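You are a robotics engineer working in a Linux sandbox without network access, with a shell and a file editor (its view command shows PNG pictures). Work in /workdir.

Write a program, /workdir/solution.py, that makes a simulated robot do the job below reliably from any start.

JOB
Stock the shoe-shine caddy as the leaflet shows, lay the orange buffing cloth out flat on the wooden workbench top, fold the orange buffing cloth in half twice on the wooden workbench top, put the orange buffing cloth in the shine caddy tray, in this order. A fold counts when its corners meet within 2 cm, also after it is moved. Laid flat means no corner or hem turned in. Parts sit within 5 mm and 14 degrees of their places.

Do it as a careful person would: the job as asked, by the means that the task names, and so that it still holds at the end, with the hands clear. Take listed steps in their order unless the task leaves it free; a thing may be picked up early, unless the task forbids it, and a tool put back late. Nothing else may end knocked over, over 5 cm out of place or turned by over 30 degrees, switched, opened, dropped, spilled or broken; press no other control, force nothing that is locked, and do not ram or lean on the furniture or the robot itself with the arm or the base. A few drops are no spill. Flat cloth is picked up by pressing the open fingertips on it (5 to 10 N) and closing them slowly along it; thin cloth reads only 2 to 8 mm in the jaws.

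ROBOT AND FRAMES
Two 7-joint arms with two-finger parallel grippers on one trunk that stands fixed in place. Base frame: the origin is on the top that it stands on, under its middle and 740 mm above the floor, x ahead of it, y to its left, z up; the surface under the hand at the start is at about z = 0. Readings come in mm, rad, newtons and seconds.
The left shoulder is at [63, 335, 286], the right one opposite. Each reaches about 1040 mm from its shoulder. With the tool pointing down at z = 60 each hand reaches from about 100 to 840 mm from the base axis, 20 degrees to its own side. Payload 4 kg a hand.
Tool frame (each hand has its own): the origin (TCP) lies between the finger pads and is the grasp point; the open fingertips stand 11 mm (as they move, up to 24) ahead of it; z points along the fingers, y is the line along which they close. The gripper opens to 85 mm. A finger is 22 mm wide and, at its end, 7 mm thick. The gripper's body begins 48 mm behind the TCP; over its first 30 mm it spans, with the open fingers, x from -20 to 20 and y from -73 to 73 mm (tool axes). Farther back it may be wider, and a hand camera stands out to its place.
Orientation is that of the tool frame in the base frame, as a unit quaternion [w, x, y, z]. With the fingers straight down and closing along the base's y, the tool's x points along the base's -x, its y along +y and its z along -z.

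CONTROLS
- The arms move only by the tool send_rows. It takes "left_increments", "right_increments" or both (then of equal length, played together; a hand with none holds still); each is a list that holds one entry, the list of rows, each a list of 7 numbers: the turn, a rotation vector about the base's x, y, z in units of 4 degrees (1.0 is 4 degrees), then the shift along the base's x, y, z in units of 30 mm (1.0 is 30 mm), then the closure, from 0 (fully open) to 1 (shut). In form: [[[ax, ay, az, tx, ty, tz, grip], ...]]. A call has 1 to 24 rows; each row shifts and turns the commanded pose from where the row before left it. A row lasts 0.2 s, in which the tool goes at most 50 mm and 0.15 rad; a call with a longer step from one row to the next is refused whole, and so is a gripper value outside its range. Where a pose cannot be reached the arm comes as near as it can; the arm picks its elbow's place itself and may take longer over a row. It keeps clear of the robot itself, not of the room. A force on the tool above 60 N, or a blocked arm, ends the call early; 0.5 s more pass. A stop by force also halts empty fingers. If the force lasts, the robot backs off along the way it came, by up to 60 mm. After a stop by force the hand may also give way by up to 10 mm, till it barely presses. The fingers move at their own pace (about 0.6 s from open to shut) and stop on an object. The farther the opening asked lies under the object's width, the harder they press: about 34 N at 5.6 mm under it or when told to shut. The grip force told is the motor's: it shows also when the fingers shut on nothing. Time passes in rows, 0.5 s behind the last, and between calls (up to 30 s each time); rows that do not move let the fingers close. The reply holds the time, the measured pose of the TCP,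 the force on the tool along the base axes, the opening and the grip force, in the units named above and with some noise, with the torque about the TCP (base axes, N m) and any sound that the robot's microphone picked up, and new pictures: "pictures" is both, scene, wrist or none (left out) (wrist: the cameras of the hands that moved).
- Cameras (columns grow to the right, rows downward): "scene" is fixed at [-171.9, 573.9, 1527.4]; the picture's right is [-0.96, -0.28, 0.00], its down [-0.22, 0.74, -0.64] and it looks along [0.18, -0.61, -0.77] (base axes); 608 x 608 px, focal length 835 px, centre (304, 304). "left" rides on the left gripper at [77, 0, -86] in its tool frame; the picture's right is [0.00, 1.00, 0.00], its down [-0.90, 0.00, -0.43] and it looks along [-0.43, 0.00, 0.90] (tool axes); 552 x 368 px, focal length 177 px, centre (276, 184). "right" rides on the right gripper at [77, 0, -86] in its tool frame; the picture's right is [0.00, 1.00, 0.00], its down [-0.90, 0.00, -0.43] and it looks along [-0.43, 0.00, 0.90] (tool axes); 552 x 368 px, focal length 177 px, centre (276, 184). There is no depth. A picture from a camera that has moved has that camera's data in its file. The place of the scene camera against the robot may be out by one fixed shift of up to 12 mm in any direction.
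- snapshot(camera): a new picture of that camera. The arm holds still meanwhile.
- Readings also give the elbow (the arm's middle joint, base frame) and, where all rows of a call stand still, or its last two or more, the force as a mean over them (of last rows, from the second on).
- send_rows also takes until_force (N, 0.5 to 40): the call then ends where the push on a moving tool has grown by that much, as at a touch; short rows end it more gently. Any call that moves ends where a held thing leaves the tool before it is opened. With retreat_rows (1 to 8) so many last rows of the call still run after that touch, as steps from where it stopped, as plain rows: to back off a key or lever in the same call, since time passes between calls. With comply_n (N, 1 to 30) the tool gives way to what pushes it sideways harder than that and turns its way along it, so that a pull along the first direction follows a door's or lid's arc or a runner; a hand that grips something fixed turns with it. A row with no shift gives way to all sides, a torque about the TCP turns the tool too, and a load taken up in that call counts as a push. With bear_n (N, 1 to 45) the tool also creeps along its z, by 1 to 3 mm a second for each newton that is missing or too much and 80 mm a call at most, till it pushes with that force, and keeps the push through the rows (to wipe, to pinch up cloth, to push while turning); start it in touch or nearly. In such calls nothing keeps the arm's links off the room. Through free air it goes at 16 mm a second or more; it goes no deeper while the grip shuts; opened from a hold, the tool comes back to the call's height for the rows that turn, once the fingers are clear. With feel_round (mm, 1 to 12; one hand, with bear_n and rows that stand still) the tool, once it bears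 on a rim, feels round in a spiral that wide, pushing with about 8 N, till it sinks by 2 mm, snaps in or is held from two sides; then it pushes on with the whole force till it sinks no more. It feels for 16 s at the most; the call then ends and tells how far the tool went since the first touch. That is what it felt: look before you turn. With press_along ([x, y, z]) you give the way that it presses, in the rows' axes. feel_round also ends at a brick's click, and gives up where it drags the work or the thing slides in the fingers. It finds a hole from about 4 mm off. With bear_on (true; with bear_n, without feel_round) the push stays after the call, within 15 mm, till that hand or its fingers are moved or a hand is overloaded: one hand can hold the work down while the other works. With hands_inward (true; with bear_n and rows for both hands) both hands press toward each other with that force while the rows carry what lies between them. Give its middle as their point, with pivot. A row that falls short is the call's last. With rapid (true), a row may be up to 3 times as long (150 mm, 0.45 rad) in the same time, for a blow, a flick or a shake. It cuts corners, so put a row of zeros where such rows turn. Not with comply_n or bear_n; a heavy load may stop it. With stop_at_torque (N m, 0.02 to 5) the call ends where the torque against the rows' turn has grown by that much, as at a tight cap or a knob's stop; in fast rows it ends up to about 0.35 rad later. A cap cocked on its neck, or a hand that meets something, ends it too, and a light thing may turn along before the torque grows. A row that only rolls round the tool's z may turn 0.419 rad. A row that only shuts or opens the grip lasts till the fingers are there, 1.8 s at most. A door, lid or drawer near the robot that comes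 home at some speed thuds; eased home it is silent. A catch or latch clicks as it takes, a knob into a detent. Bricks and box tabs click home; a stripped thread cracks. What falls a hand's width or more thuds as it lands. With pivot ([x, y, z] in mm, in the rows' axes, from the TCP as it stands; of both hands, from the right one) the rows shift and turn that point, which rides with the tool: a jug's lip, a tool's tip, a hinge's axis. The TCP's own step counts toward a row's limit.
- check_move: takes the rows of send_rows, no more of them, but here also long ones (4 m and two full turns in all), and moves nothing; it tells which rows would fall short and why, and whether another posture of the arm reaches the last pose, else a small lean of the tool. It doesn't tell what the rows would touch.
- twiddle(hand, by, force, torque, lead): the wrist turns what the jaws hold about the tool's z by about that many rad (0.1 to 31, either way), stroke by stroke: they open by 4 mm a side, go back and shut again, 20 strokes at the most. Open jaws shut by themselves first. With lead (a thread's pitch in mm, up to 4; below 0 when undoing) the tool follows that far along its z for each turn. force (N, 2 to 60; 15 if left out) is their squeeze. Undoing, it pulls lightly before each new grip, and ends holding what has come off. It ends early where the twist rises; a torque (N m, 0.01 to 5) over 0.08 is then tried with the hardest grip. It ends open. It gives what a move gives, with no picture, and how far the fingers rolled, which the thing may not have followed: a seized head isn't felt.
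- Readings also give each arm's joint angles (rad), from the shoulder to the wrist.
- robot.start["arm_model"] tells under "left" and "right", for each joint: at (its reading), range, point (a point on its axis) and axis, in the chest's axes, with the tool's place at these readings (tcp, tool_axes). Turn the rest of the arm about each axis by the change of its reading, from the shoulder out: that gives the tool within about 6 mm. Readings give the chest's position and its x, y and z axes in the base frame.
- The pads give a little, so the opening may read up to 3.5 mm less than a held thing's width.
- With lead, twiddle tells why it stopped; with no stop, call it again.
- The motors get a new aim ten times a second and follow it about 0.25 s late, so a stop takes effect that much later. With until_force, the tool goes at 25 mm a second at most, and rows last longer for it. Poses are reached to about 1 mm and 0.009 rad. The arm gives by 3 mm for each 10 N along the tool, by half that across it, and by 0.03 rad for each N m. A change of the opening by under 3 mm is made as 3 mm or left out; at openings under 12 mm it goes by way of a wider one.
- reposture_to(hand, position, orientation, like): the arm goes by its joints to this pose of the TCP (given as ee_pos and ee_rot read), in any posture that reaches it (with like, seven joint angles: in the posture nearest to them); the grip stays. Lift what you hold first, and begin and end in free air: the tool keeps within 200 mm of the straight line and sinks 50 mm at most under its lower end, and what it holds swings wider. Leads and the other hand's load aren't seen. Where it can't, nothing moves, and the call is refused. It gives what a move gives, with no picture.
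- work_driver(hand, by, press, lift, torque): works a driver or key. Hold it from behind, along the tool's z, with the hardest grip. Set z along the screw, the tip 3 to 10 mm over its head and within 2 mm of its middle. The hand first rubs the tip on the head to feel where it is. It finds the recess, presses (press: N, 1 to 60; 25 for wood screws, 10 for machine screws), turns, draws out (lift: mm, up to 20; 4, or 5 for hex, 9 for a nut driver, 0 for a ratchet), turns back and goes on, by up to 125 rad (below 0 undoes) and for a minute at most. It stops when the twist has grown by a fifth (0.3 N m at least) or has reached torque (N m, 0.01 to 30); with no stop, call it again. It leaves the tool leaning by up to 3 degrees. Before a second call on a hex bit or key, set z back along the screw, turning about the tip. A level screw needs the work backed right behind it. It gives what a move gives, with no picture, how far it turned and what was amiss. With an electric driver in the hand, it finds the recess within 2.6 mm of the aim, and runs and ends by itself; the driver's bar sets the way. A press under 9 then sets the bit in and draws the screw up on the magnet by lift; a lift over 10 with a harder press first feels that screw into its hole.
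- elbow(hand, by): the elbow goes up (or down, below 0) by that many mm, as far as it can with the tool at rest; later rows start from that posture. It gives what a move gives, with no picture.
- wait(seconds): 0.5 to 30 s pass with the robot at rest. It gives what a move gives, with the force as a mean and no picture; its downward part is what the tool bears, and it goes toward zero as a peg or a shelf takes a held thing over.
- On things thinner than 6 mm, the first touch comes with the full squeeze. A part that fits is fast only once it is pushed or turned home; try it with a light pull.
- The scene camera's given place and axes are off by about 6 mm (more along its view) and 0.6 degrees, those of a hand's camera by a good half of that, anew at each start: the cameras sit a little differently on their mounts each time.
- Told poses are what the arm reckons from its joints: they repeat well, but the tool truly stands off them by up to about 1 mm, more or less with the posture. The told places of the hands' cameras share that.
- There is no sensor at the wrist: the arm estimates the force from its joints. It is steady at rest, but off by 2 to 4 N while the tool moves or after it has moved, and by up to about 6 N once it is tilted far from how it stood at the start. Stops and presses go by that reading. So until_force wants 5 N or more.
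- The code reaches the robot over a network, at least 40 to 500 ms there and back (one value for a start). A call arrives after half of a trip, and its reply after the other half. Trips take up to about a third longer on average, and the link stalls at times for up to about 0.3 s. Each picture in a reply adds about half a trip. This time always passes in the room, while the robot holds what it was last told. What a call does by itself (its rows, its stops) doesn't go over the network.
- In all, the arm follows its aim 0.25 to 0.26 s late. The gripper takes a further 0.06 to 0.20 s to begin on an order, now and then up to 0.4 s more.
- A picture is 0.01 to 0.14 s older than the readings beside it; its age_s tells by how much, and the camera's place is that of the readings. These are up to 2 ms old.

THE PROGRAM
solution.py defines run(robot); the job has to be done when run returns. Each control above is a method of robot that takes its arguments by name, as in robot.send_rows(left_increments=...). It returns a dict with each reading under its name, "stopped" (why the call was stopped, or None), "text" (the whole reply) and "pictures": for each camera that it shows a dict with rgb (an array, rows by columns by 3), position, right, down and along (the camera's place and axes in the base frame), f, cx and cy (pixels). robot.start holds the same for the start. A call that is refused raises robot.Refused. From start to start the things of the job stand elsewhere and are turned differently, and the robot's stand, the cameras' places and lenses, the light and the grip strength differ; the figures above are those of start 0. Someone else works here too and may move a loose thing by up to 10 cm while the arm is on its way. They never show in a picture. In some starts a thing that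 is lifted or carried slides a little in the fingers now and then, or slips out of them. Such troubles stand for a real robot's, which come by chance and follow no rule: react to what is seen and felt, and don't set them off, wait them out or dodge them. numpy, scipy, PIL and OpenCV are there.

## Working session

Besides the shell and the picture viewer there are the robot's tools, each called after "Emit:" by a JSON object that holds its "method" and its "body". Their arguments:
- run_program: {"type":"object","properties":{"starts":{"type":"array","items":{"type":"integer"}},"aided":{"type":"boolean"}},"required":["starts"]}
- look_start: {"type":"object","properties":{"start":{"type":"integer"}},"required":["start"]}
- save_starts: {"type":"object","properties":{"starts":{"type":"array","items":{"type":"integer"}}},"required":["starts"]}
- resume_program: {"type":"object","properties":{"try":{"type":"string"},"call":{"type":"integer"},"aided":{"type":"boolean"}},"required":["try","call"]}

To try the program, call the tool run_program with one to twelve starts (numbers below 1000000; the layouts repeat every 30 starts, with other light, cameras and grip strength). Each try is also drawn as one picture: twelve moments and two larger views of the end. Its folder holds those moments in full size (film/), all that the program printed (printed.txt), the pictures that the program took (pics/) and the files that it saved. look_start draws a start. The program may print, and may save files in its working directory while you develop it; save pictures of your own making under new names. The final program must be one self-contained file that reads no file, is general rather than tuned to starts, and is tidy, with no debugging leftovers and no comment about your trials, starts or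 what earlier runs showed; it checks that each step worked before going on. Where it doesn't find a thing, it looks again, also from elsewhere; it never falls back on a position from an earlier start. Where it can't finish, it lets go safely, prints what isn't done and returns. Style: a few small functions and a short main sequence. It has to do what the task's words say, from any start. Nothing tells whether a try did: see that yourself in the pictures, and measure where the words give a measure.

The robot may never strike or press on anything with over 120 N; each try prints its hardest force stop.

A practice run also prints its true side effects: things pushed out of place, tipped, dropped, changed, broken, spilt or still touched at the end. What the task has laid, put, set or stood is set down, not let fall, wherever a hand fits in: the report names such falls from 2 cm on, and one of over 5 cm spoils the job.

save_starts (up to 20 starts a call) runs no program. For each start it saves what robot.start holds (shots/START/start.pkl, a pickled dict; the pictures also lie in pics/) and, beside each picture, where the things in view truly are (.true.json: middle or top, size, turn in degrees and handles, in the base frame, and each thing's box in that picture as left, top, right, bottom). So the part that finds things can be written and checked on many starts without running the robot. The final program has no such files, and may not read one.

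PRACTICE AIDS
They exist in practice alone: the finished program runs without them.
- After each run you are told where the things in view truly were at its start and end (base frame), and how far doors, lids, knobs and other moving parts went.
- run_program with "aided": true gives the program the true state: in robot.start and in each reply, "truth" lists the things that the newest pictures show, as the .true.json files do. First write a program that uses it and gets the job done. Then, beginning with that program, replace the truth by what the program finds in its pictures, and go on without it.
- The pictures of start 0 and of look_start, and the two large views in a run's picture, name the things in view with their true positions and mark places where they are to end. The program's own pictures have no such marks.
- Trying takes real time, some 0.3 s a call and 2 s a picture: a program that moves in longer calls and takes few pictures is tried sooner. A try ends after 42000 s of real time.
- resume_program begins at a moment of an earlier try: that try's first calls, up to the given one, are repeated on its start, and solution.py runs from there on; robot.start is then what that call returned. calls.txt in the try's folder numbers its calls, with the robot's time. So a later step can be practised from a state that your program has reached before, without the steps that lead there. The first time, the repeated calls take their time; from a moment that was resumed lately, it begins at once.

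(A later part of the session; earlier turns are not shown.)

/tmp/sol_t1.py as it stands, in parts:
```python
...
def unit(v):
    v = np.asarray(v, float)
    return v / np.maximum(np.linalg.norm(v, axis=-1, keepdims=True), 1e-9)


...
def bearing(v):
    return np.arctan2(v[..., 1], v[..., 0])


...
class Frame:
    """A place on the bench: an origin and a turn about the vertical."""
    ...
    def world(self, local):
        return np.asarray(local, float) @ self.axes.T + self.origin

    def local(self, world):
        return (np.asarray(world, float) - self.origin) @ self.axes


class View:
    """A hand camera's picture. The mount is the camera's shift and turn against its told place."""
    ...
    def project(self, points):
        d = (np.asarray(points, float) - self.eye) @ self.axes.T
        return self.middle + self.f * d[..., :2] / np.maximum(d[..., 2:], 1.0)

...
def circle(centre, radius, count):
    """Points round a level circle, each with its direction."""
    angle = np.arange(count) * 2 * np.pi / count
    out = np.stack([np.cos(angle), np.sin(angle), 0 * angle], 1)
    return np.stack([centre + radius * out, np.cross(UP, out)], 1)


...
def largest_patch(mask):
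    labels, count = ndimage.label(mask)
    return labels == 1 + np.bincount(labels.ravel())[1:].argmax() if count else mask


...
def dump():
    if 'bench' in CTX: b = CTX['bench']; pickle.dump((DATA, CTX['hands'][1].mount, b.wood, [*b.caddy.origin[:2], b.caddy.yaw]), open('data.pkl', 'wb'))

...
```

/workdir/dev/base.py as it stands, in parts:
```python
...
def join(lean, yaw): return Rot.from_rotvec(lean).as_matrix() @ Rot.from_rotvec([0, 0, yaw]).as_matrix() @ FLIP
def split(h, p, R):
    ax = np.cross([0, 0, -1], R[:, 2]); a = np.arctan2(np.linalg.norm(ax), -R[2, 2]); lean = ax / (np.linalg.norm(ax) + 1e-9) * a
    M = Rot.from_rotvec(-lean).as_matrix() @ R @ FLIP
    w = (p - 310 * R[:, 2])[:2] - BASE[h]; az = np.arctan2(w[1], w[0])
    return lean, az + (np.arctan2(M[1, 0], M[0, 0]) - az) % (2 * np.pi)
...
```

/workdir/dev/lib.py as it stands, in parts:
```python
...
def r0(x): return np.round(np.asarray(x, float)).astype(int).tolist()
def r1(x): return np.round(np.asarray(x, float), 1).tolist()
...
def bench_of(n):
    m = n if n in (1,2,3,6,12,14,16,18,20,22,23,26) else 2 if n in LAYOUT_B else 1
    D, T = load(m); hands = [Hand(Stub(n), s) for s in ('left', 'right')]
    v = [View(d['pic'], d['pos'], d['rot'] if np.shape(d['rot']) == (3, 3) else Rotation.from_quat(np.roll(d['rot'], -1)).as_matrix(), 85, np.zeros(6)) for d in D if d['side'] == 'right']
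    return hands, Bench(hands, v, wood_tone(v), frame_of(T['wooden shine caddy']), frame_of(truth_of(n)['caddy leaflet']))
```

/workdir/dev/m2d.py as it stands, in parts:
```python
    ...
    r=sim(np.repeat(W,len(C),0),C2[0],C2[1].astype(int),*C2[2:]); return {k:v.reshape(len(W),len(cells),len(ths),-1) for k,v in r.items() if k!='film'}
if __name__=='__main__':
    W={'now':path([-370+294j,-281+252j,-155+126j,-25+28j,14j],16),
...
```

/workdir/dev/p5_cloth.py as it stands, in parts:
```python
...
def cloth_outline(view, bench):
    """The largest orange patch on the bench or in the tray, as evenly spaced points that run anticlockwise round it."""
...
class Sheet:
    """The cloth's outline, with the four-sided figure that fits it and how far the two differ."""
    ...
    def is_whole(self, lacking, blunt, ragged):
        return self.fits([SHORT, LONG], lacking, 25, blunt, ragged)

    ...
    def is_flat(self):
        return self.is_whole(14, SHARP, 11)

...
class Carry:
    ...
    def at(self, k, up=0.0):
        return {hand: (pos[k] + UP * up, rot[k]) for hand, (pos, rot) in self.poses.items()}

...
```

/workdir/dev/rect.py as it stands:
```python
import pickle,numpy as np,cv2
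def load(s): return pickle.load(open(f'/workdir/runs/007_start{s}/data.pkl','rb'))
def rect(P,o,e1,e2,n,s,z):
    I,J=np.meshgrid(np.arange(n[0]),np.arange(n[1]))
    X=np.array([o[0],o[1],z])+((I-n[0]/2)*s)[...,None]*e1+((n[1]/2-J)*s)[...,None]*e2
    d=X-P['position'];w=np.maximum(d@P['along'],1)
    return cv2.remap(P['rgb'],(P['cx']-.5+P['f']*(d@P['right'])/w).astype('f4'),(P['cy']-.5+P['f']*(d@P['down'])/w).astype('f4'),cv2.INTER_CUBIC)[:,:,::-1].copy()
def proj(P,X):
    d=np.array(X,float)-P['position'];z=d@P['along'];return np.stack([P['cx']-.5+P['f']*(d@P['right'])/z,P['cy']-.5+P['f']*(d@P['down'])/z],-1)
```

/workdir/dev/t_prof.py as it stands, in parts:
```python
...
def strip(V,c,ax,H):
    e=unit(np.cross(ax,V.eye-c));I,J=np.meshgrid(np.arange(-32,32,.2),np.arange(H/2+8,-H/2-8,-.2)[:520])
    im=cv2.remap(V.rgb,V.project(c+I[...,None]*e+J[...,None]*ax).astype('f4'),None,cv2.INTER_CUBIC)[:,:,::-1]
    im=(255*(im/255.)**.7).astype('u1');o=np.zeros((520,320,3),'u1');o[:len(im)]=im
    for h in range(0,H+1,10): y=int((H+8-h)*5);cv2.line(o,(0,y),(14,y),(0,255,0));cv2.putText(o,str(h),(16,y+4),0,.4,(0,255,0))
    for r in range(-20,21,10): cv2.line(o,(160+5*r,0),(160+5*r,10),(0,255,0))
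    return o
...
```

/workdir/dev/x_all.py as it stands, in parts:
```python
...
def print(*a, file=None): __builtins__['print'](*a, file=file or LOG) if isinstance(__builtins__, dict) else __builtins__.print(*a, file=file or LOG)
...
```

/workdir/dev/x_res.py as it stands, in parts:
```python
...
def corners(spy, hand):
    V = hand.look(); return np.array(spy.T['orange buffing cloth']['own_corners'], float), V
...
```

View /workdir/runs/070_start13/film.png

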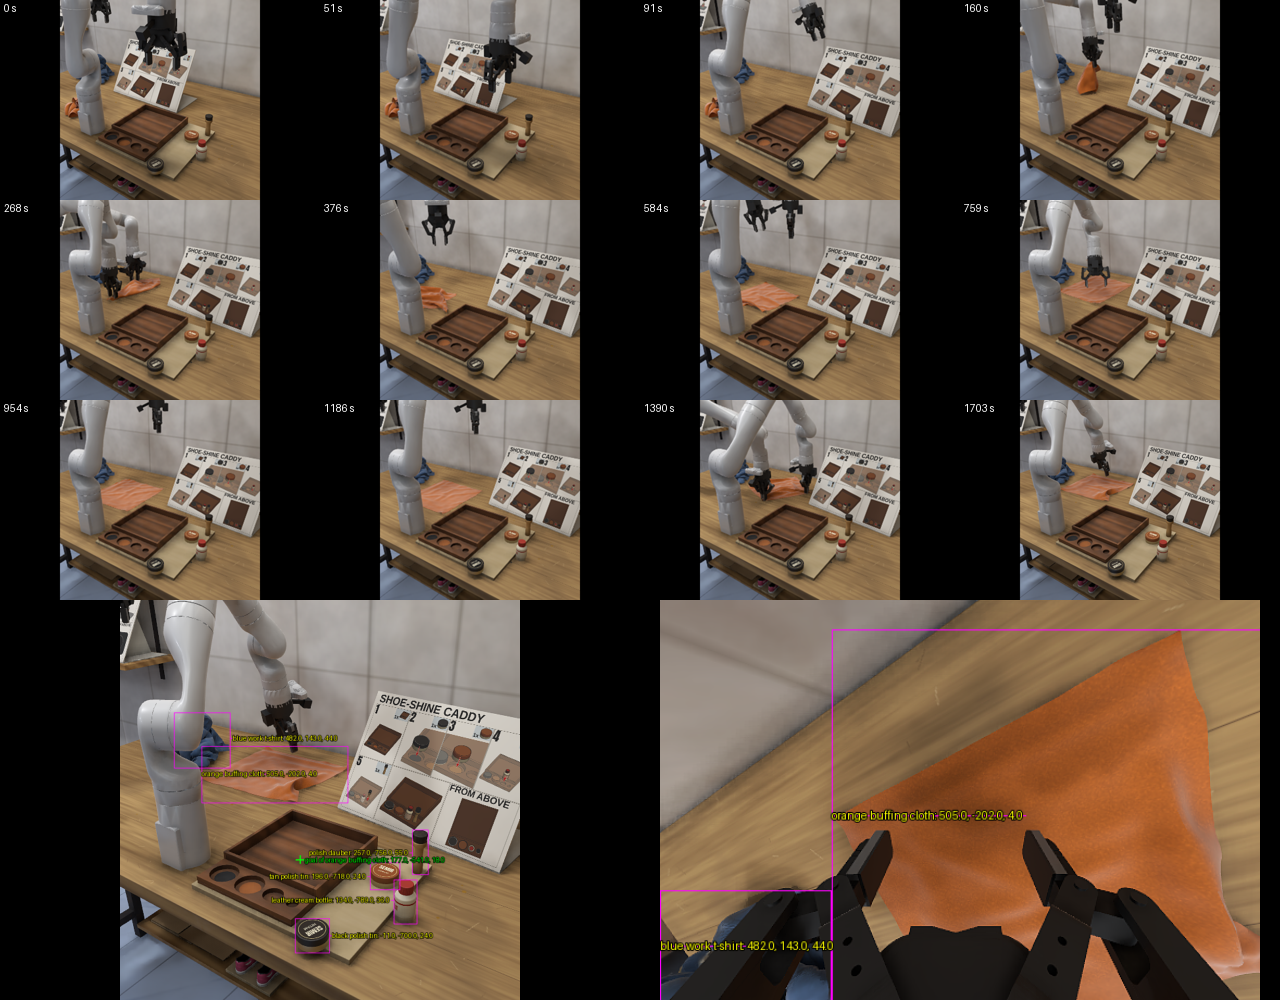

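```bash
cd /workdir/runs; python3 - <<'E'
import re,glob
for n in (3,13,8):
    for l in open(f'/workdir/runs/070_start{n}/moves.txt'):
        for m in re.finditer(r'([lr])\[(-?[\d.]+), (-?[\d.]+), (-?[\d.]+)\] (F\[.*?\]) g([\d.]+)',l):
            x,y,z=map(float,m.groups()[1:4])
            if y<-365 and x<370 and z<60: print(n,' '.join(l.split()[:3]),m.group(0))
E
grep -n "^CADDY" -A2 ../dev/p3_find.py
```

```text
3 363 782.7 lay_down<loop r[316.7, -389.8, 38.7] F[-1, 1, -1] g2.3
3 364 783.5 stroke_open<lay_down r[314.9, -389.8, 32.2] F[-1, -1, 0] g2.3
3 365 784.8 stroke_open<lay_down r[315.0, -389.7, 26.0] F[-2, 0, 2] g2.3
3 366 787.4 stroke<stroke_open r[307.1, -412.4, 21.2] F[2, 8, 7] g56.5
3 367 788.3 lift_off<lay_down r[305.7, -414.3, 25.4] F[0, 2, -3] g55.6
3 368 789.9 lift_off<lay_down r[306.0, -414.6, 34.3] F[-1, 2, -3] g34.9
3 369 791.1 lift_off<lay_down r[305.8, -415.0, 58.4] F[0, -2, -2] g34.4
3 456 961.7 press_on<pinch_up r[308.8, -367.8, 28.7] F[-1, -1, 0] g48.3
3 457 963.5 press_on<pinch_up r[310.2, -369.4, 23.5] F[-1, -2, 6] g48.7
3 543 1133.0 lay_down<loop r[315.9, -390.3, 37.7] F[-1, 2, 0] g3.1
3 544 1133.8 stroke_open<lay_down r[316.3, -391.0, 34.2] F[-1, 2, 3] g3.1
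3 545 1135.1 stroke_open<lay_down r[316.4, -390.7, 33.7] F[-1, 2, 7] g3.1
3 546 1137.7 stroke<stroke_open r[306.9, -415.9, 21.0] F[-1, 3, 6] g56.5
3 547 1138.8 lift_off<lay_down r[307.3, -416.3, 26.6] F[-2, 0, -2] g56.1
3 548 1140.3 lift_off<lay_down r[306.9, -415.8, 34.6] F[-1, 4, -3] g34.0
3 549 1141.6 lift_off<lay_down r[307.2, -416.4, 58.7] F[0, -1, -3] g34.0
13 583 1412.3 lay_down<loop r[316.0, -389.6, 38.2] F[2, -2, 2] g3.2
13 584 1413.3 stroke_open<lay_down r[316.6, -389.1, 31.9] F[0, -2, 1] g3.2
13 585 1414.8 stroke_open<lay_down r[316.4, -389.1, 28.7] F[0, -1, 1] g3.2
13 586 1417.7 stroke<stroke_open r[308.1, -413.2, 21.2] F[3, 7, 6] g56.3
13 587 1418.8 lift_off<lay_down r[306.9, -414.3, 26.2] F[2, 2, 1] g56.0
13 588 1421.4 lift_off<lay_down r[307.0, -414.2, 34.9] F[0, -2, 0] g34.4
13 589 1422.8 lift_off<lay_down r[307.1, -413.6, 58.5] F[-1, -3, 2] g34.4
13 673 1587.5 press_on<tug r[316.5, -404.4, 29.5] F[0, 0, 0] g0.0
13 674 1589.1 press_on<tug r[317.1, -404.7, 25.6] F[1, -1, 4] g0.0
13 675 1591.1 tug<tug_hems r[305.5, -411.8, 25.6] F[6, 4, 4] g0.0
13 676 1592.3 lift_off<tug r[303.8, -412.5, 30.6] F[4, 1, -1] g0.0
13 677 1594.2 lift_off<tug r[314.3, -405.2, 36.0] F[0, -2, 2] g0.0
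8 581 1619.2 stroke<stroke_open r[243.7, -371.0, 25.0] F[2, 4, 6] g56.8
8 582 1620.6 lift_off<lay_down r[243.0, -370.9, 30.7] F[0, 0, 1] g56.4
8 583 1622.6 lift_off<lay_down r[242.9, -371.4, 38.9] F[0, 0, 0] g34.0
18:CADDY = [((-112, 112), (-146, -70), BLOCK_TOP), ((-112, 112), (-74.7, -67.7), RIM), ((-112, 112), (139, 146), RIM),
19-         ((-112, -105), (-74, 146), RIM), ((105, 112), (-74, 146), RIM)]
20-TRAY = np.array([0, 36, 18.0])
```

```bash
cd /workdir/dev
cat > a83.py <<'E'
from lib import *
R=[]
N=160; cell=.75
I,J=np.meshgrid(np.arange(N),np.arange(N)); G=np.stack([(N*.4-J)*cell,(N/2-I)*cell,I*0+3],-1)
for d in sorted(glob.glob('/workdir/runs/070_start*')):
    D,mount,wood,cad=pickle.load(open(d+'/data.pkl','rb'))
    for e in D:
        if e['tag']=='flat': top=e
        if e['tag']!='corner': continue
        S=Sheet(e['ring']); k=e['k']; c=S.corners[k]; out=unit(c-S.middle); F=Frame(*c[:2],bearing(out)); K=F.local(e['K']); j=np.linalg.norm(K[:,:2],axis=1).argmin()
        r=dict(n=d.split('start')[-1],t=e['t'],when=e['when'],tip=K[j],j=j,blunt=S.blunt[k],ring=F.local(e['ring']),corners=F.local(np.roll(S.corners,-k,0)),ims=[],o=[],eye=[],S=(S.lacking,S.ragged,S.blunt),whole=S.is_whole(20,99,14),open=top['open'])
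        for v in e['views']+top['views']:
            W=View(*v,mount); uv=W.project(F.world(G)).astype('f4')
            r['ims'].append(cv2.remap(v[0]['rgb'],uv[...,0],uv[...,1],cv2.INTER_CUBIC)[:,:,::-1].copy())
            r['o'].append(W.at(((W.tones-wood)@np.float32([1,.6,0,0]))*W.free,F.world(G))); r['eye'].append(F.local(W.eye))
        R.append(r)
pickle.dump(R,open('/tmp/corners.pkl','wb')); print(len(R))
E
python3 a83.py; cat > a84.py <<'E'
from lib import *
R=pickle.load(open('/tmp/corners.pkl','rb')); N=160; cell=.75
def cls(r):
    d=np.linalg.norm(r['tip'][:2]); z=r['tip'][2]
    return ('.' if z<12 else '^') if d<13 else 'U' if z<2.6 else 'T'
def sheet(rs,cols=5,extra=lambda r:''):
    ims=[]
    for r in rs:
        a,b=r['ims'][0].copy(),r['ims'][1].copy(); t=r['tip']
        cv2.circle(b,(int(N/2-t[1]/cell),int(N*.4-t[0]/cell)),1,(255,0,0),-1)
        for im in (a,b): cv2.circle(im,(N//2,int(N*.4)),1,(0,0,0),-1)
        im=np.hstack([a,b]); cv2.putText(im,f"{r['n']}:{r['t']:.0f} {cls(r)}{np.linalg.norm(t[:2]):.0f} z{t[2]:.0f} b{r['blunt']:.0f} "+extra(r),(2,N-4),0,.45,(255,255,255),1); ims.append(np.pad(im,((0,2),(0,4),(0,0))))
    ims+=[ims[0]*0]*(-len(ims)%cols); cv2.imwrite('/workdir/view/c.png',np.vstack([np.hstack(ims[i:i+cols]) for i in range(0,len(ims),cols)]))
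if __name__=='__main__':
    import collections; print(collections.Counter(map(cls,R))); rng=np.random.default_rng(0); rs=[]
    for c,m in (('.',5),('^',5),('T',15),('U',15)):
        A=[r for r in R if cls(r)==c]; rs+=[A[i] for i in rng.choice(len(A),m,replace=False)]
    sheet(rs)
E
python3 a84.py
```

```text
338
Counter({'.': 213, 'U': 44, 'T': 42, '^': 39})
```

View /workdir/view/c.png

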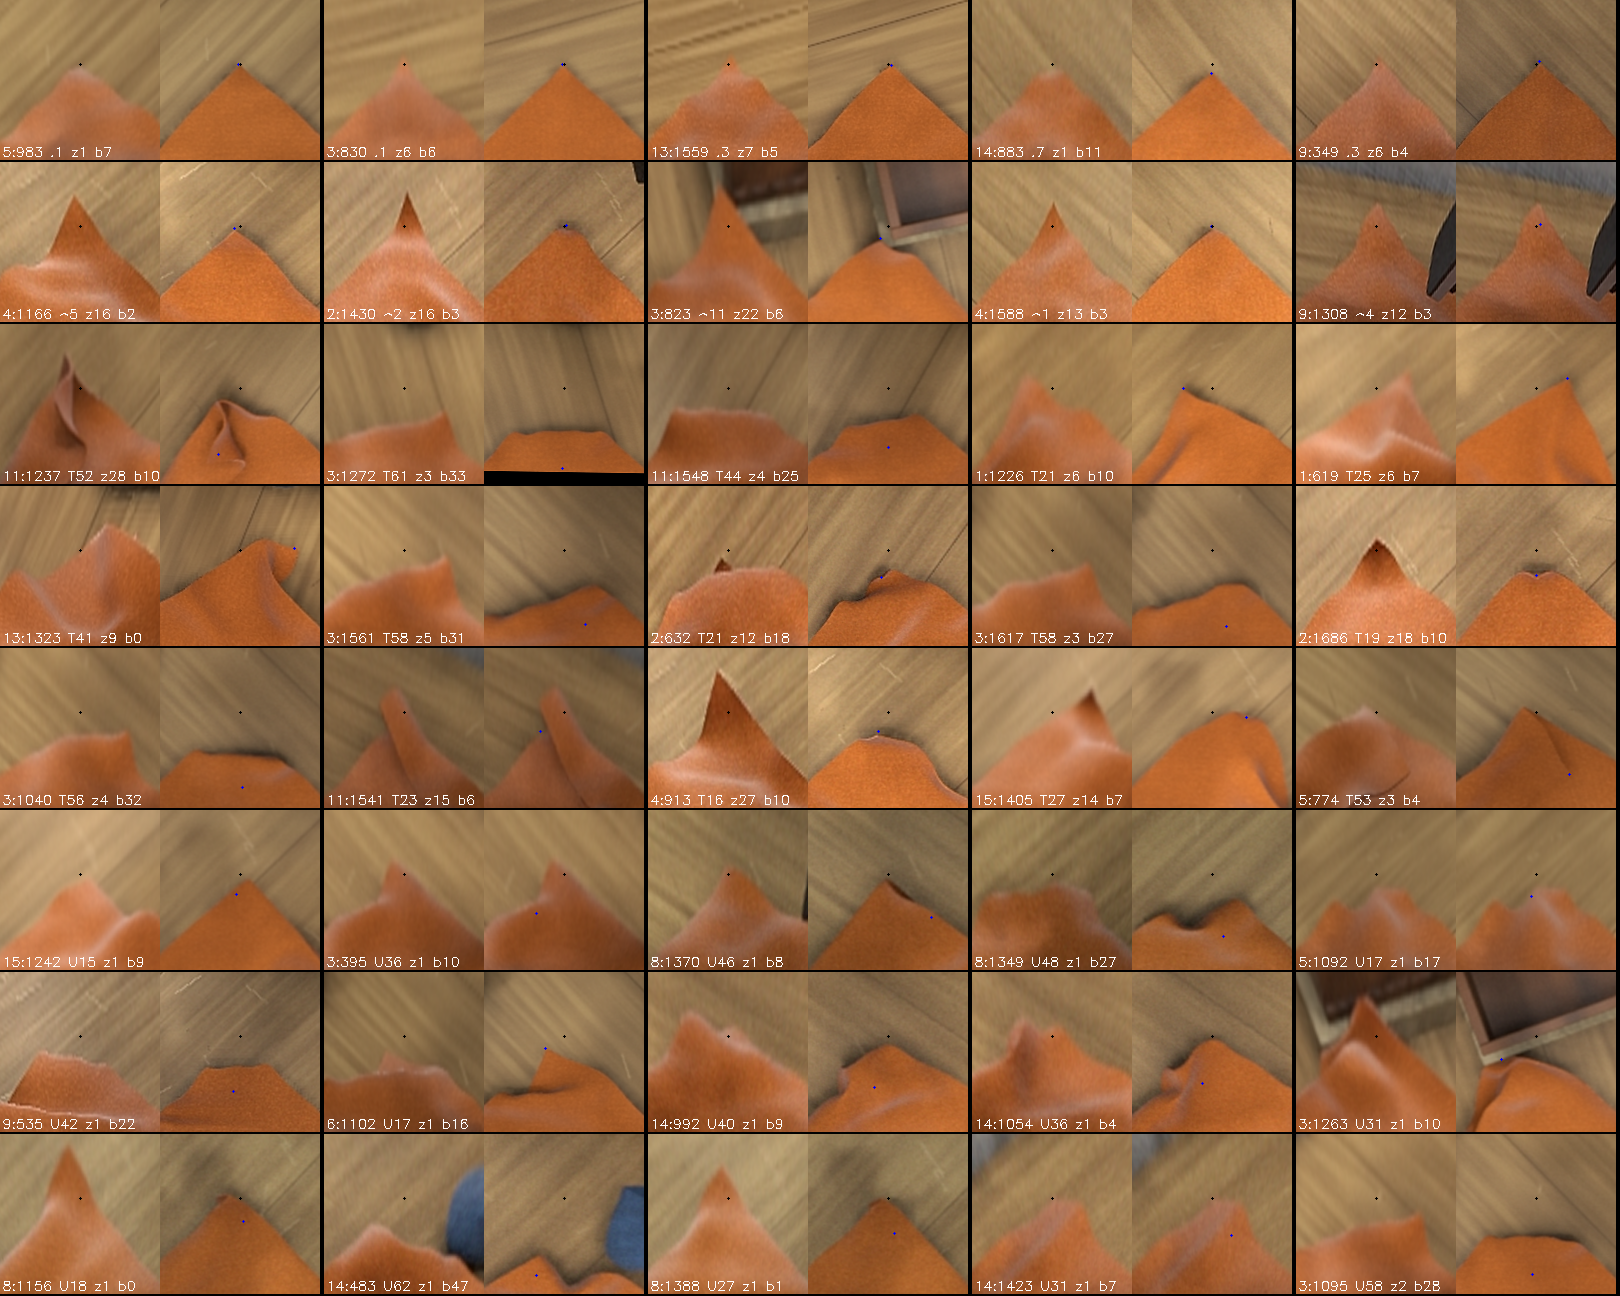

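```bash
cd /workdir/dev
cat > tt2.py <<'E'
import sys,glob,cv2,numpy as np
run,cols,sc=sys.argv[1],int(sys.argv[2]),float(sys.argv[3]); rows=[]
for a in sys.argv[4:]:
    n,*r=a.split(':'); ims=[cv2.resize(cv2.imread(f),None,fx=sc,fy=sc,interpolation=cv2.INTER_AREA) for f in sorted(glob.glob(f'/workdir/runs/{run}_start{n}/top_*.png'))]
    if r: ims=ims[int(r[0])-1:int(r[1])]
    ims+=[ims[0]*0]*(-len(ims)%cols); rows+=[np.hstack(ims[i:i+cols]) for i in range(0,len(ims),cols)]
cv2.imwrite('/workdir/view/tt.png',np.vstack(rows))
E
python3 tt2.py 070 8 .8 11:5:20 8:3:18 15:3:18
```

```text
(no output)
```

View /workdir/view/tt.png

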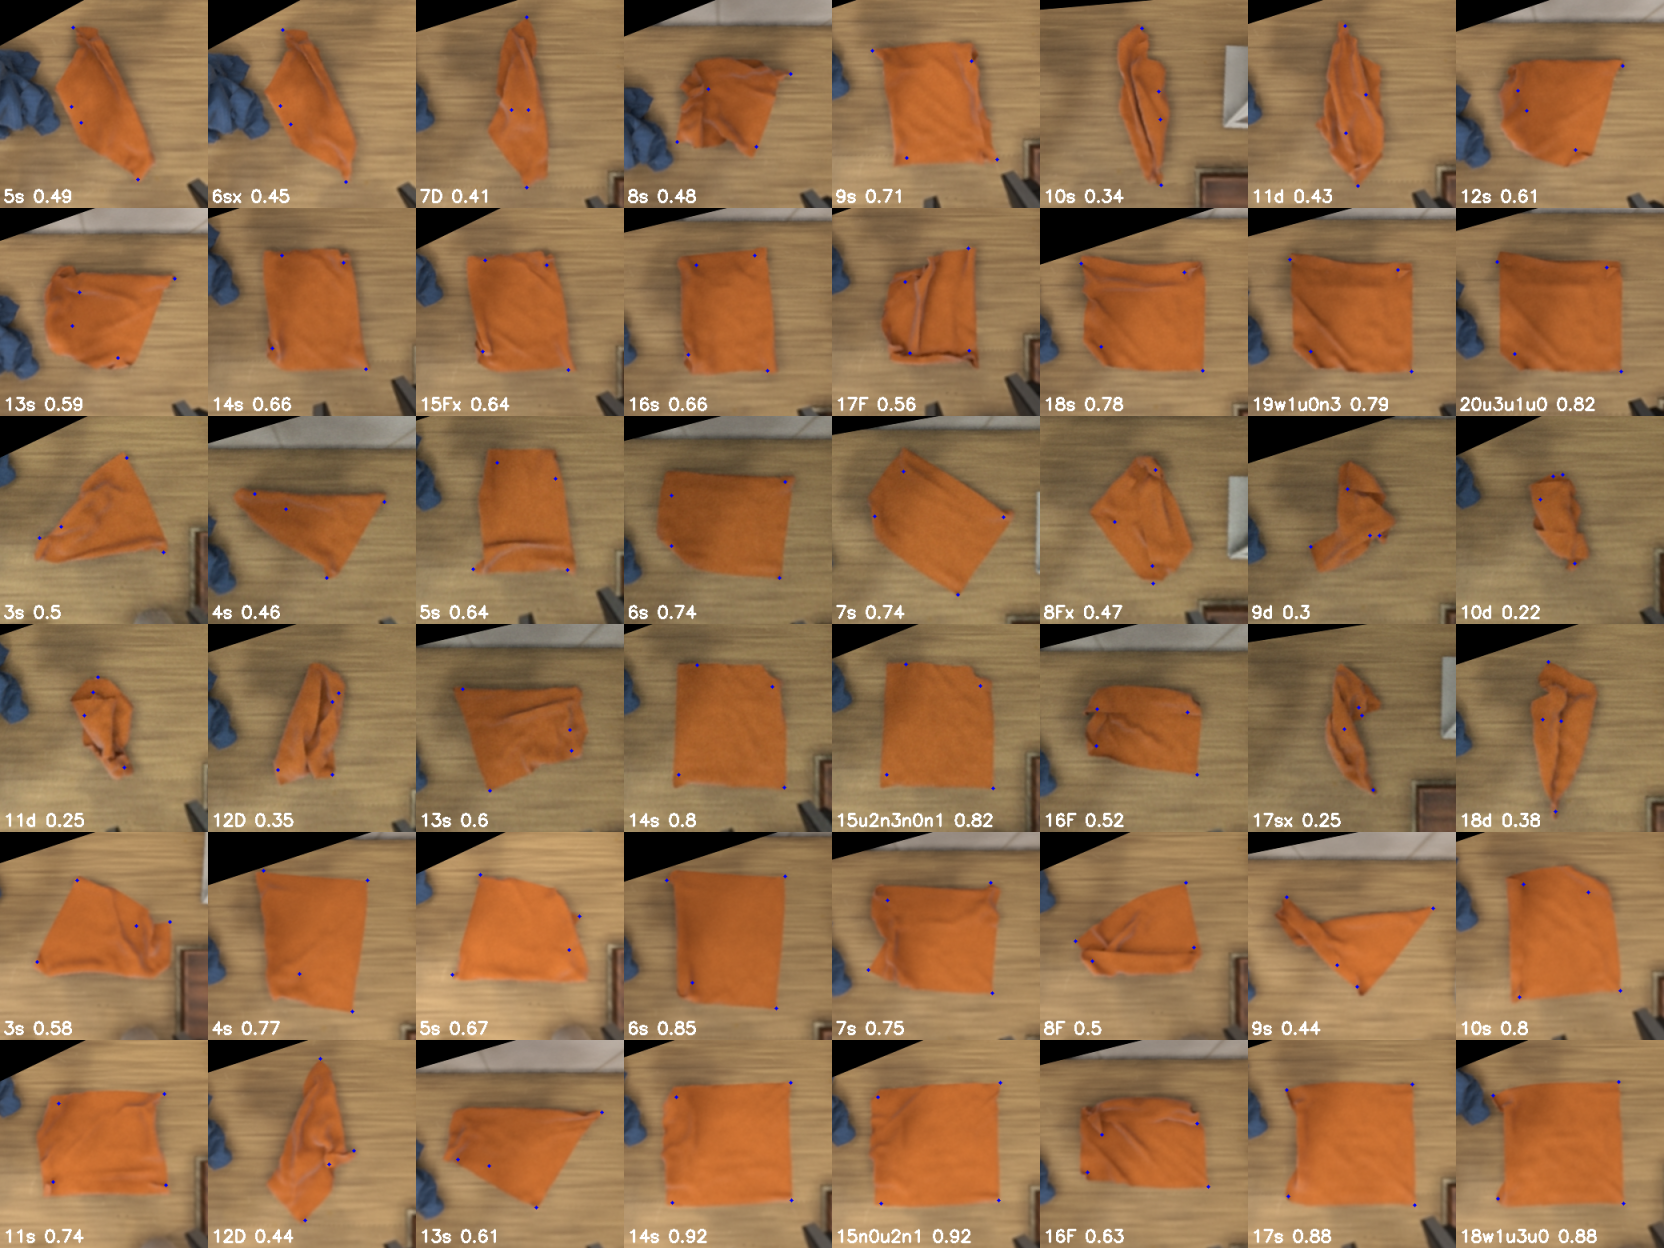

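```bash
cd /workdir/dev; cat > a85.py <<'E'
from lib import *
rows=[]
for d in sorted(glob.glob('/workdir/runs/070_start*')):
    n=int(d.split('start')[-1]); D,mount,wood,cad=pickle.load(open(d+'/data.pkl','rb')); hands,bench=bench_of(n); bench.wood=wood
    for e in D:
        if e['tag']!='corner': continue
        S=Sheet(e['ring']); k=e['k']; corner=S.corners[k]; out=unit(corner-S.middle); F=Frame(*corner[:2],bearing(out)); K=F.local(e['K']); j=np.linalg.norm(K[:,:2],axis=1).argmin()
        view=View(*e['views'][0],mount); ring=cloth_outline(view,bench)
        if ring is None: print('none',n,e['t']); continue
        low, high = ((points @ out - np.maximum(abs(np.cross(points - corner, out)[:, 2]) - 25, 0)).max() for points in (ring, S.ring))
        sl=(corner - view.eye) @ out / view.eye[2]
        rows.append((n,e['t'],np.linalg.norm(K[j,:2]),K[j,2],3+(low-high)/max(sl-.3,.5),sl,S.blunt[k],S.share,S.is_flat()))
R=np.array(rows); np.save('/tmp/tips.npy',R); G=R[R[:,2]<13]
for a,b in ((0,4),(4,8),(8,10),(10,12),(12,14),(14,17),(17,30)):
    A=G[(G[:,3]>=a)&(G[:,3]<b)]; print('z',a,b,len(A),'est',r1(np.percentile(A[:,4],[0,10,50,90,100])))
print('slope',r1(np.percentile(R[:,5],[0,2,10,50,100])))
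print('defects est>11:',[tuple(r0(r[[0,1,2,3,4,6]]))+(round(r[7],2),) for r in R if r[2]>=13 and r[4]>11])
print('blunt good',r1(np.percentile(G[G[:,7]>.9,6],[50,90,97,100])))
E
python3 a85.py | sed 's/np.float64//g'; python3 - <<'E'
import pickle,glob,re,numpy as np
for d in sorted(glob.glob('/workdir/runs/070_start*')):
    D=pickle.load(open(d+'/data.pkl','rb'))[0]; L=[]
    for e in D:
        if e['tag']=='flat':
            for j in re.findall(r'u(\d)',e['how']):
                if p['K'][int(j),2]>11 and p['open']>.88: L.append(f"{j}:{p['K'][int(j),2]:.0f}>{e['K'][int(j),2]:.0f}")
            p=e
    print(d[-2:],*L)
E
```

```text
z 0 4 79 est [-42.7, -17.4, -3.7, 6.8, 263.7]
z 4 8 86 est [-38.2, -16.5, -4.1, 5.2, 313.2]
z 8 10 30 est [-24.9, -17.3, -3.0, 11.1, 206.3]
z 10 12 18 est [-22.1, -21.7, 10.2, 11.8, 206.9]
z 12 14 19 est [-37.9, -16.0, 11.1, 14.7, 17.7]
z 14 17 13 est [-36.1, -25.3, 13.0, 16.6, 221.6]
z 17 30 7 est [-49.2, -35.6, 16.0, 20.7, 25.1]
slope [1.6, 1.6, 1.6, 1.7, 2.0]
defects est>11: [(11, 1237, 52, 28, 12, 10, (0.76)), (11, 1342, 35, 13, 13, 2, (0.78)), (11, 1531, 48, 20, 11, 5, (0.81)), (11, 1541, 23, 15, 17, 6, (0.81)), (11, 1628, 24, 5, 12, 3, (0.81)), (13, 683, 14, 15, 12, 10, (0.96)), (14, 371, 49, 3, 18, 19, (0.8)), (14, 381, 27, 1, 15, 23, (0.8)), (14, 483, 62, 1, 11, 47, (0.84)), (14, 503, 44, 1, 18, 11, (0.84)), (14, 636, 21, 1, 16, 16, (0.89)), (14, 992, 40, 1, 16, 9, (0.92)), (2, 894, 28, 1, 16, 19, (0.96)), (2, 906, 17, 17, 17, 15, (0.96)), (2, 1686, 19, 18, 14, 10, (0.97)), (3, 842, 55, 1, 12, 31, (0.97)), (3, 1190, 62, 4, 11, 34, (0.88)), (3, 1263, 31, 1, 29, 10, (0.86)), (3, 1561, 58, 5, 13, 31, (0.93)), (5, 666, 52, 5, 14, 2, (0.8)), (5, 1414, 14, 12, 13, 12, (0.92)), (8, 1121, 50, 1, 20, 29, (0.78)), (8, 1156, 18, 1, 22, 0,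 (0.78)), (8, 1349, 48, 1, 14, 27, (0.79))]
blunt good [5.1, 8.3, 10.5, 14.6]
t1 3:20>8 1:14>2
11
13 3:19>11 1:12>6 1:13>7 2:17>10
14 0:12>9
15 2:12>8
t2 1:17>12 1:12>13 2:16>13 1:15>13 2:13>12 1:13>13 2:16>14 1:15>8 2:14>11
t3 1:16>9 1:22>17 1:17>15
t4 0:15>13 0:13>13 1:21>18 1:16>17 0:13>10 1:17>17 0:16>11 1:12>7 0:13>11
t5 3:13>5 3:12>6
t6
t8
t9 3:15>7 3:12>1
```

```bash
cd /workdir/dev; cat > a86.py <<'E'
from lib import *
rows=[]
G=np.stack(np.meshgrid(np.arange(-70,70),np.arange(-25,26),3,indexing='ij'),-1)[:,:,0]
for d in sorted(glob.glob('/workdir/runs/070_start*')):
    n=int(d.split('start')[-1]); D,mount,wood,cad=pickle.load(open(d+'/data.pkl','rb'))
    for e in D:
        if e['tag']!='corner': continue
        S=Sheet(e['ring']); k=e['k']; corner=S.corners[k]; out=unit(corner-S.middle); F=Frame(*corner[:2],bearing(out)); K=F.local(e['K']); j=np.linalg.norm(K[:,:2],axis=1).argmin()
        view=View(*e['views'][0],mount); L=F.local(S.ring); high=(L[:,0]-np.maximum(abs(L[:,1])-25,0)).max(); lows=[]
        for w in ([1,0,0,0],[1,-.3,0,0],[1,.3,0,0]):
          o=view.at(((view.tones-wood)@np.float32(w))*view.free,F.world(G))
          for th in (.3,.4,.5):
            m=largest_patch(o>th*np.percentile(o[:20],50)); lows.append(G[m][:,0].max() if m.any() else -70)
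        sl=-F.local(view.eye)[0]/view.eye[2]
        rows.append((n,e['t'],np.linalg.norm(K[j,:2]),K[j,2],high,sl,S.blunt[k],S.share,K[j,0],*lows))
np.save('/tmp/tips.npy',np.array(rows))
E
python3 a86.py; python3 - <<'E'
import numpy as np
R=np.load('/tmp/tips.npy'); G=R[(R[:,2]<13)&(R[:,7]>.88)]
for i in range(9):
    low=G[:,9+i]; true=G[:,8]+(G[:,3]-3)*G[:,5]*115/(115-G[:,3]); er=low-true
    ok=abs(er-np.median(er))<15
    A=np.c_[low,G[:,4],low*0+1]; c=np.linalg.lstsq(A[ok],G[ok,3],rcond=None)[0]; res=A@c-G[:,3]
    print(i,np.percentile(er,[0,2,10,50,90,98,100]).round(1),c.round(2),res[ok].std().round(2),np.percentile(res,[0,2,98,100]).round(1))
E
```

```text
0 [-13.3  -3.2  -2.1   0.    2.5   7.5  36.5] [ 0.6  -0.44  0.62] 1.73 [-4.7 -2.8  4.6 22.7]
1 [-16.3  -6.5  -3.6  -1.2   1.3   6.3  36.5] [ 0.58 -0.42  1.65] 1.69 [-5.8 -3.7  4.3 21.8]
2 [-46.7 -32.4  -5.5  -2.5   0.1   5.8  36.5] [ 0.56 -0.39  2.6 ] 1.76 [-24.6 -17.4   4.3  21. ]
3 [-4.5 -2.5 -1.6  0.5  3.4  8.5 36.5] [ 0.66 -0.5  -0.38] 1.61 [-3.7 -2.5  5.2 25.6]
4 [-5.5 -3.6 -2.7 -0.6  2.2  7.3 36.5] [ 0.65 -0.5   0.39] 1.56 [-3.6 -2.5  4.9 26.1]
5 [-13.3  -4.6  -3.8  -1.8   0.8   6.3  36.5] [ 0.65 -0.49  1.24] 1.55 [-3.5 -2.6  4.9 26.4]
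6 [-44.7 -14.3  -3.5  -0.3   2.3   7.1  36.5] [ 0.55 -0.39  1.54] 1.85 [-24.4  -5.9   4.3  19.6]
7 [-49.4 -45.  -11.8  -1.8   1.    6.3  36.5] [ 0.52 -0.33  2.68] 1.9 [-26.  -22.6   4.2  18.1]
8 [-53.4 -48.5 -28.2  -3.3  -0.3   4.2  12.8] [ 0.47 -0.26  3.93] 2.15 [-26.1 -21.7   3.9   9. ]
```

```bash
cd /workdir/runs; for n in 2 4 3 9 13 1; do echo $n; grep "  wipe" 070_start$n/log.txt | python3 -c "
import sys,re
for l in sys.stdin:
    v=re.findall(r'\[(-?\d+), (-?\d+), (-?\d+)\]',l)
    if int(v[0][2])>11 and len(v)==4: print(l.strip()[5:])"; done; grep -A9 "get_ready<wipe\|can_move<get_ready" 070_start4/moves.txt | tail -24 | cut -c1-120
```

```text
2
r 1 [11, -6, 12] [-13, -6, 1] [6, -7, 1] [-5, -6, 16] gap 34.6
l 2 [1, 0, 18] [-8, -1, 0] [14, 0, 0] [-7, -1, 10] gap 33.5
r 1 [0, -4, 16] [-9, -5, 0] [10, -5, 0] [-3, -5, 14] gap 34.6
r 1 [11, 2, 17] [-8, 1, 0] [12, 1, 0] [-3, 0, 12] gap 34.9
r 1 [-1, -3, 12] [-8, -4, 0] [11, -3, 0] [-4, -4, 13] gap 33.8
l 2 [-5, -1, 16] [-13, -1, 0] [9, -2, 0] [-11, -1, 12] gap 34.6
l 1 [-1, -6, 15] [-9, -6, 0] [13, -6, 0] [-3, -6, 13] gap 33.5
l 2 [-9, 0, 13] [-16, 1, 1] [5, -1, 0] [-14, 0, 12] gap 33.8
l 1 [-1, -5, 13] [-8, -7, 0] [14, -5, 0] [-3, -5, 13] gap 33.8
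l 2 [-9, 2, 16] [-17, 2, 1] [7, 1, 0] [-13, 0, 14] gap 34.6
l 1 [1, -9, 14] [-6, -7, 0] [15, -7, 0] [0, -8, 8] gap 33.8
l 2 [-8, 0, 14] [-14, 1, 0] [9, 0, 0] [-12, 0, 11] gap 33.5
4
r 0 [-4, -2, 15] [-11, -2, 0] [10, -2, 0] [-9, -1, 13] gap 34.1
r 0 [-6, -2, 13] [-13, -3, 0] [9, -2, 0] [-11, -2, 13] gap 34.1
l 1 [-4, -5, 21] [-23, -5, 11] [-2, -5, 10] [-23, -6, 18] gap 33.7
l 1 [-7, -4, 16] [-21, -5, 11] [-2, -5, 11] [-22, -4, 17] gap 33.7
r 0 [-9, 4, 13] [-14, 3, 0] [8, 4, 0] [-12, 6, 10] gap 34.3
l 1 [-7, -6, 17] [-23, -6, 10] [-4, -8, 9] [-20, -7, 17] gap 34.3
l 0 [-6, 6, 16] [-14, 4, 1] [5, 4, 1] [-12, 4, 11] gap 34.1
l 1 [-7, 1, 12] [-9, 2, 0] [12, 2, 0] [-10, 2, 7] gap 33.7
r 0 [-8, 0, 13] [-11, -1, 0] [7, 0, 0] [-11, 0, 11] gap 34.3
3
r 1 [-14, 6, 16] [-26, 0, 5] [-8, 0, 4] [-29, 1, 9] gap 33.6
9
l 3 [17, 12, 19] [-22, 15, 3] [-2, 17, 3] [-14, 13, 19] gap 33.6
l 3 [-2, 11, 19] [-17, 11, 5] [0, 11, 3] [-12, 10, 15] gap 34.0
r 3 [-5, 5, 15] [-12, 3, 0] [8, 3, 0] [-11, 4, 7] gap 34.0
r 3 [-10, 4, 12] [-17, 7, 1] [-4, 3, 1] [-15, 7, 1] gap 34.0
13
r 3 [1, -4, 19] [-25, -4, 11] [-3, -5, 13] [-27, -4, 11] gap 33.9
r 1 [-5, -1, 12] [-12, 0, 0] [8, 1, 0] [-12, 2, 6] gap 33.9
r 1 [-5, 0, 13] [-12, 3, 0] [8, 2, 1] [-10, 3, 7] gap 33.6
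l 2 [-3, 0, 17] [-9, 4, 1] [14, 5, 1] [0, 4, 10] gap 33.9
1
r 3 [0, 1, 20] [-11, 0, 0] [10, 0, 0] [-9, 1, 8] gap 33.7
r 1 [-6, 5, 14] [-14, 4, 0] [6, 4, 0] [-16, 4, 2] gap 34.4
632 1539.9 lay_down<loop send   l[205.2, -93.6, 326.0] F[-1, -3, 1] g2.4 q[1.2, 0.3, -0.1, 1.4, 0.0, 1.4, -2.1] r[207.9,
633 1545.6 lay_down<loop send   l[519.4, -94.8, 144.2] F[-3, -3, 1] g2.4 q[0.7, 0.9, 0.0, 1.0, -0.0, 1.3, -1.5] r[518.7,
--
672 1633.9 can_move<get_ready chec  
673 1636.9 press_on<wipe send   l[366.4, -104.1, 28.2] F[-4, -1, 0] g13.6 q[0.9, 0.9, 0.0, 1.4, -0.0, 0.9, -1.8]
674 1638.4 press_on<wipe send {'bear_n': 6}  l[366.9, -104.7, 26.4] F[-2, -1, 6] g13.6 q[0.9, 0.9, 0.0, 1.4, -0.0, 0.9, 
675 1640.3 stroke<wipe send {'bear_n': 6}  l[353.4, -93.1, 23.0] F[0, -1, 6] g45.1 q[1.0, 0.8, 0.0, 1.6, -0.0, 0.7, -1.8
676 1641.6 wipe<uncurl send {'bear_n': 8}  l[353.4, -93.2, 22.9] F[-1, -1, 9] g45.1 q[1.0, 0.8, 0.0, 1.6, -0.0, 0.7, -1.
677 1641.6 look<note snap {'camera': 'left'} 
678 1643.4 stroke<wipe send {'bear_n': 8}  l[360.2, -99.5, 25.3] F[-5, 0, 8] g22.4 q[1.0, 0.8, 0.0, 1.6, -0.0, 0.7, -1.8
679 1643.4 look<note snap {'camera': 'left'} 
680 1645.2 stroke<wipe send {'bear_n': 6}  l[352.9, -92.4, 22.6] F[-1, -3, 6] g47.3 q[1.0, 0.8, 0.0, 1.6, -0.0, 0.7, -1.
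681 1646.4 lift_off<wipe send   l[352.3, -91.6, 27.2] F[-2, -1, 1] g46.9 q[1.0, 0.8, 0.0, 1.6, -0.0, 0.7, -1.8]
--
688 1664.9 can_move<get_ready chec  
689 1667.9 press_on<wipe send   r[373.7, -319.9, 29.9] F[-1, -1, -1] g13.6 q[0.0, 0.6, -0.1, 2.2, 0.3, 0.4, -1.2]
690 1669.4 press_on<wipe send {'bear_n': 6}  r[373.7, -320.4, 26.6] F[0, 1, 7] g13.6 q[0.0, 0.6, -0.1, 2.2, 0.3, 0.4, -1
691 1671.3 stroke<wipe send {'bear_n': 6}  r[361.8, -333.0, 23.3] F[1, 1, 4] g44.9 q[-0.1, 0.6, -0.1, 2.3, 0.4, 0.2, -1.
692 1672.6 wipe<uncurl send {'bear_n': 8}  r[361.6, -333.4, 23.0] F[0, 2, 10] g45.5 q[-0.1, 0.6, -0.1, 2.3, 0.4, 0.2, -1
693 1672.6 look<note snap {'camera': 'right'} 
694 1674.4 stroke<wipe send {'bear_n': 8}  r[367.7, -326.9, 25.5] F[-1, -4, 11] g23.1 q[-0.1, 0.6, -0.1, 2.3, 0.3, 0.3, 
695 1674.4 look<note snap {'camera': 'right'} 
696 1676.2 stroke<wipe send {'bear_n': 6}  r[361.0, -333.0, 22.6] F[3, 1, 6] g47.5 q[-0.1, 0.6, -0.1, 2.3, 0.3, 0.2, -1.
697 1677.3 lift_off<wipe send   r[359.8, -334.5, 27.4] F[1, -1, 0] g46.9 q[-0.1, 0.6, -0.1, 2.3, 0.3, 0.2, -1.1]
```

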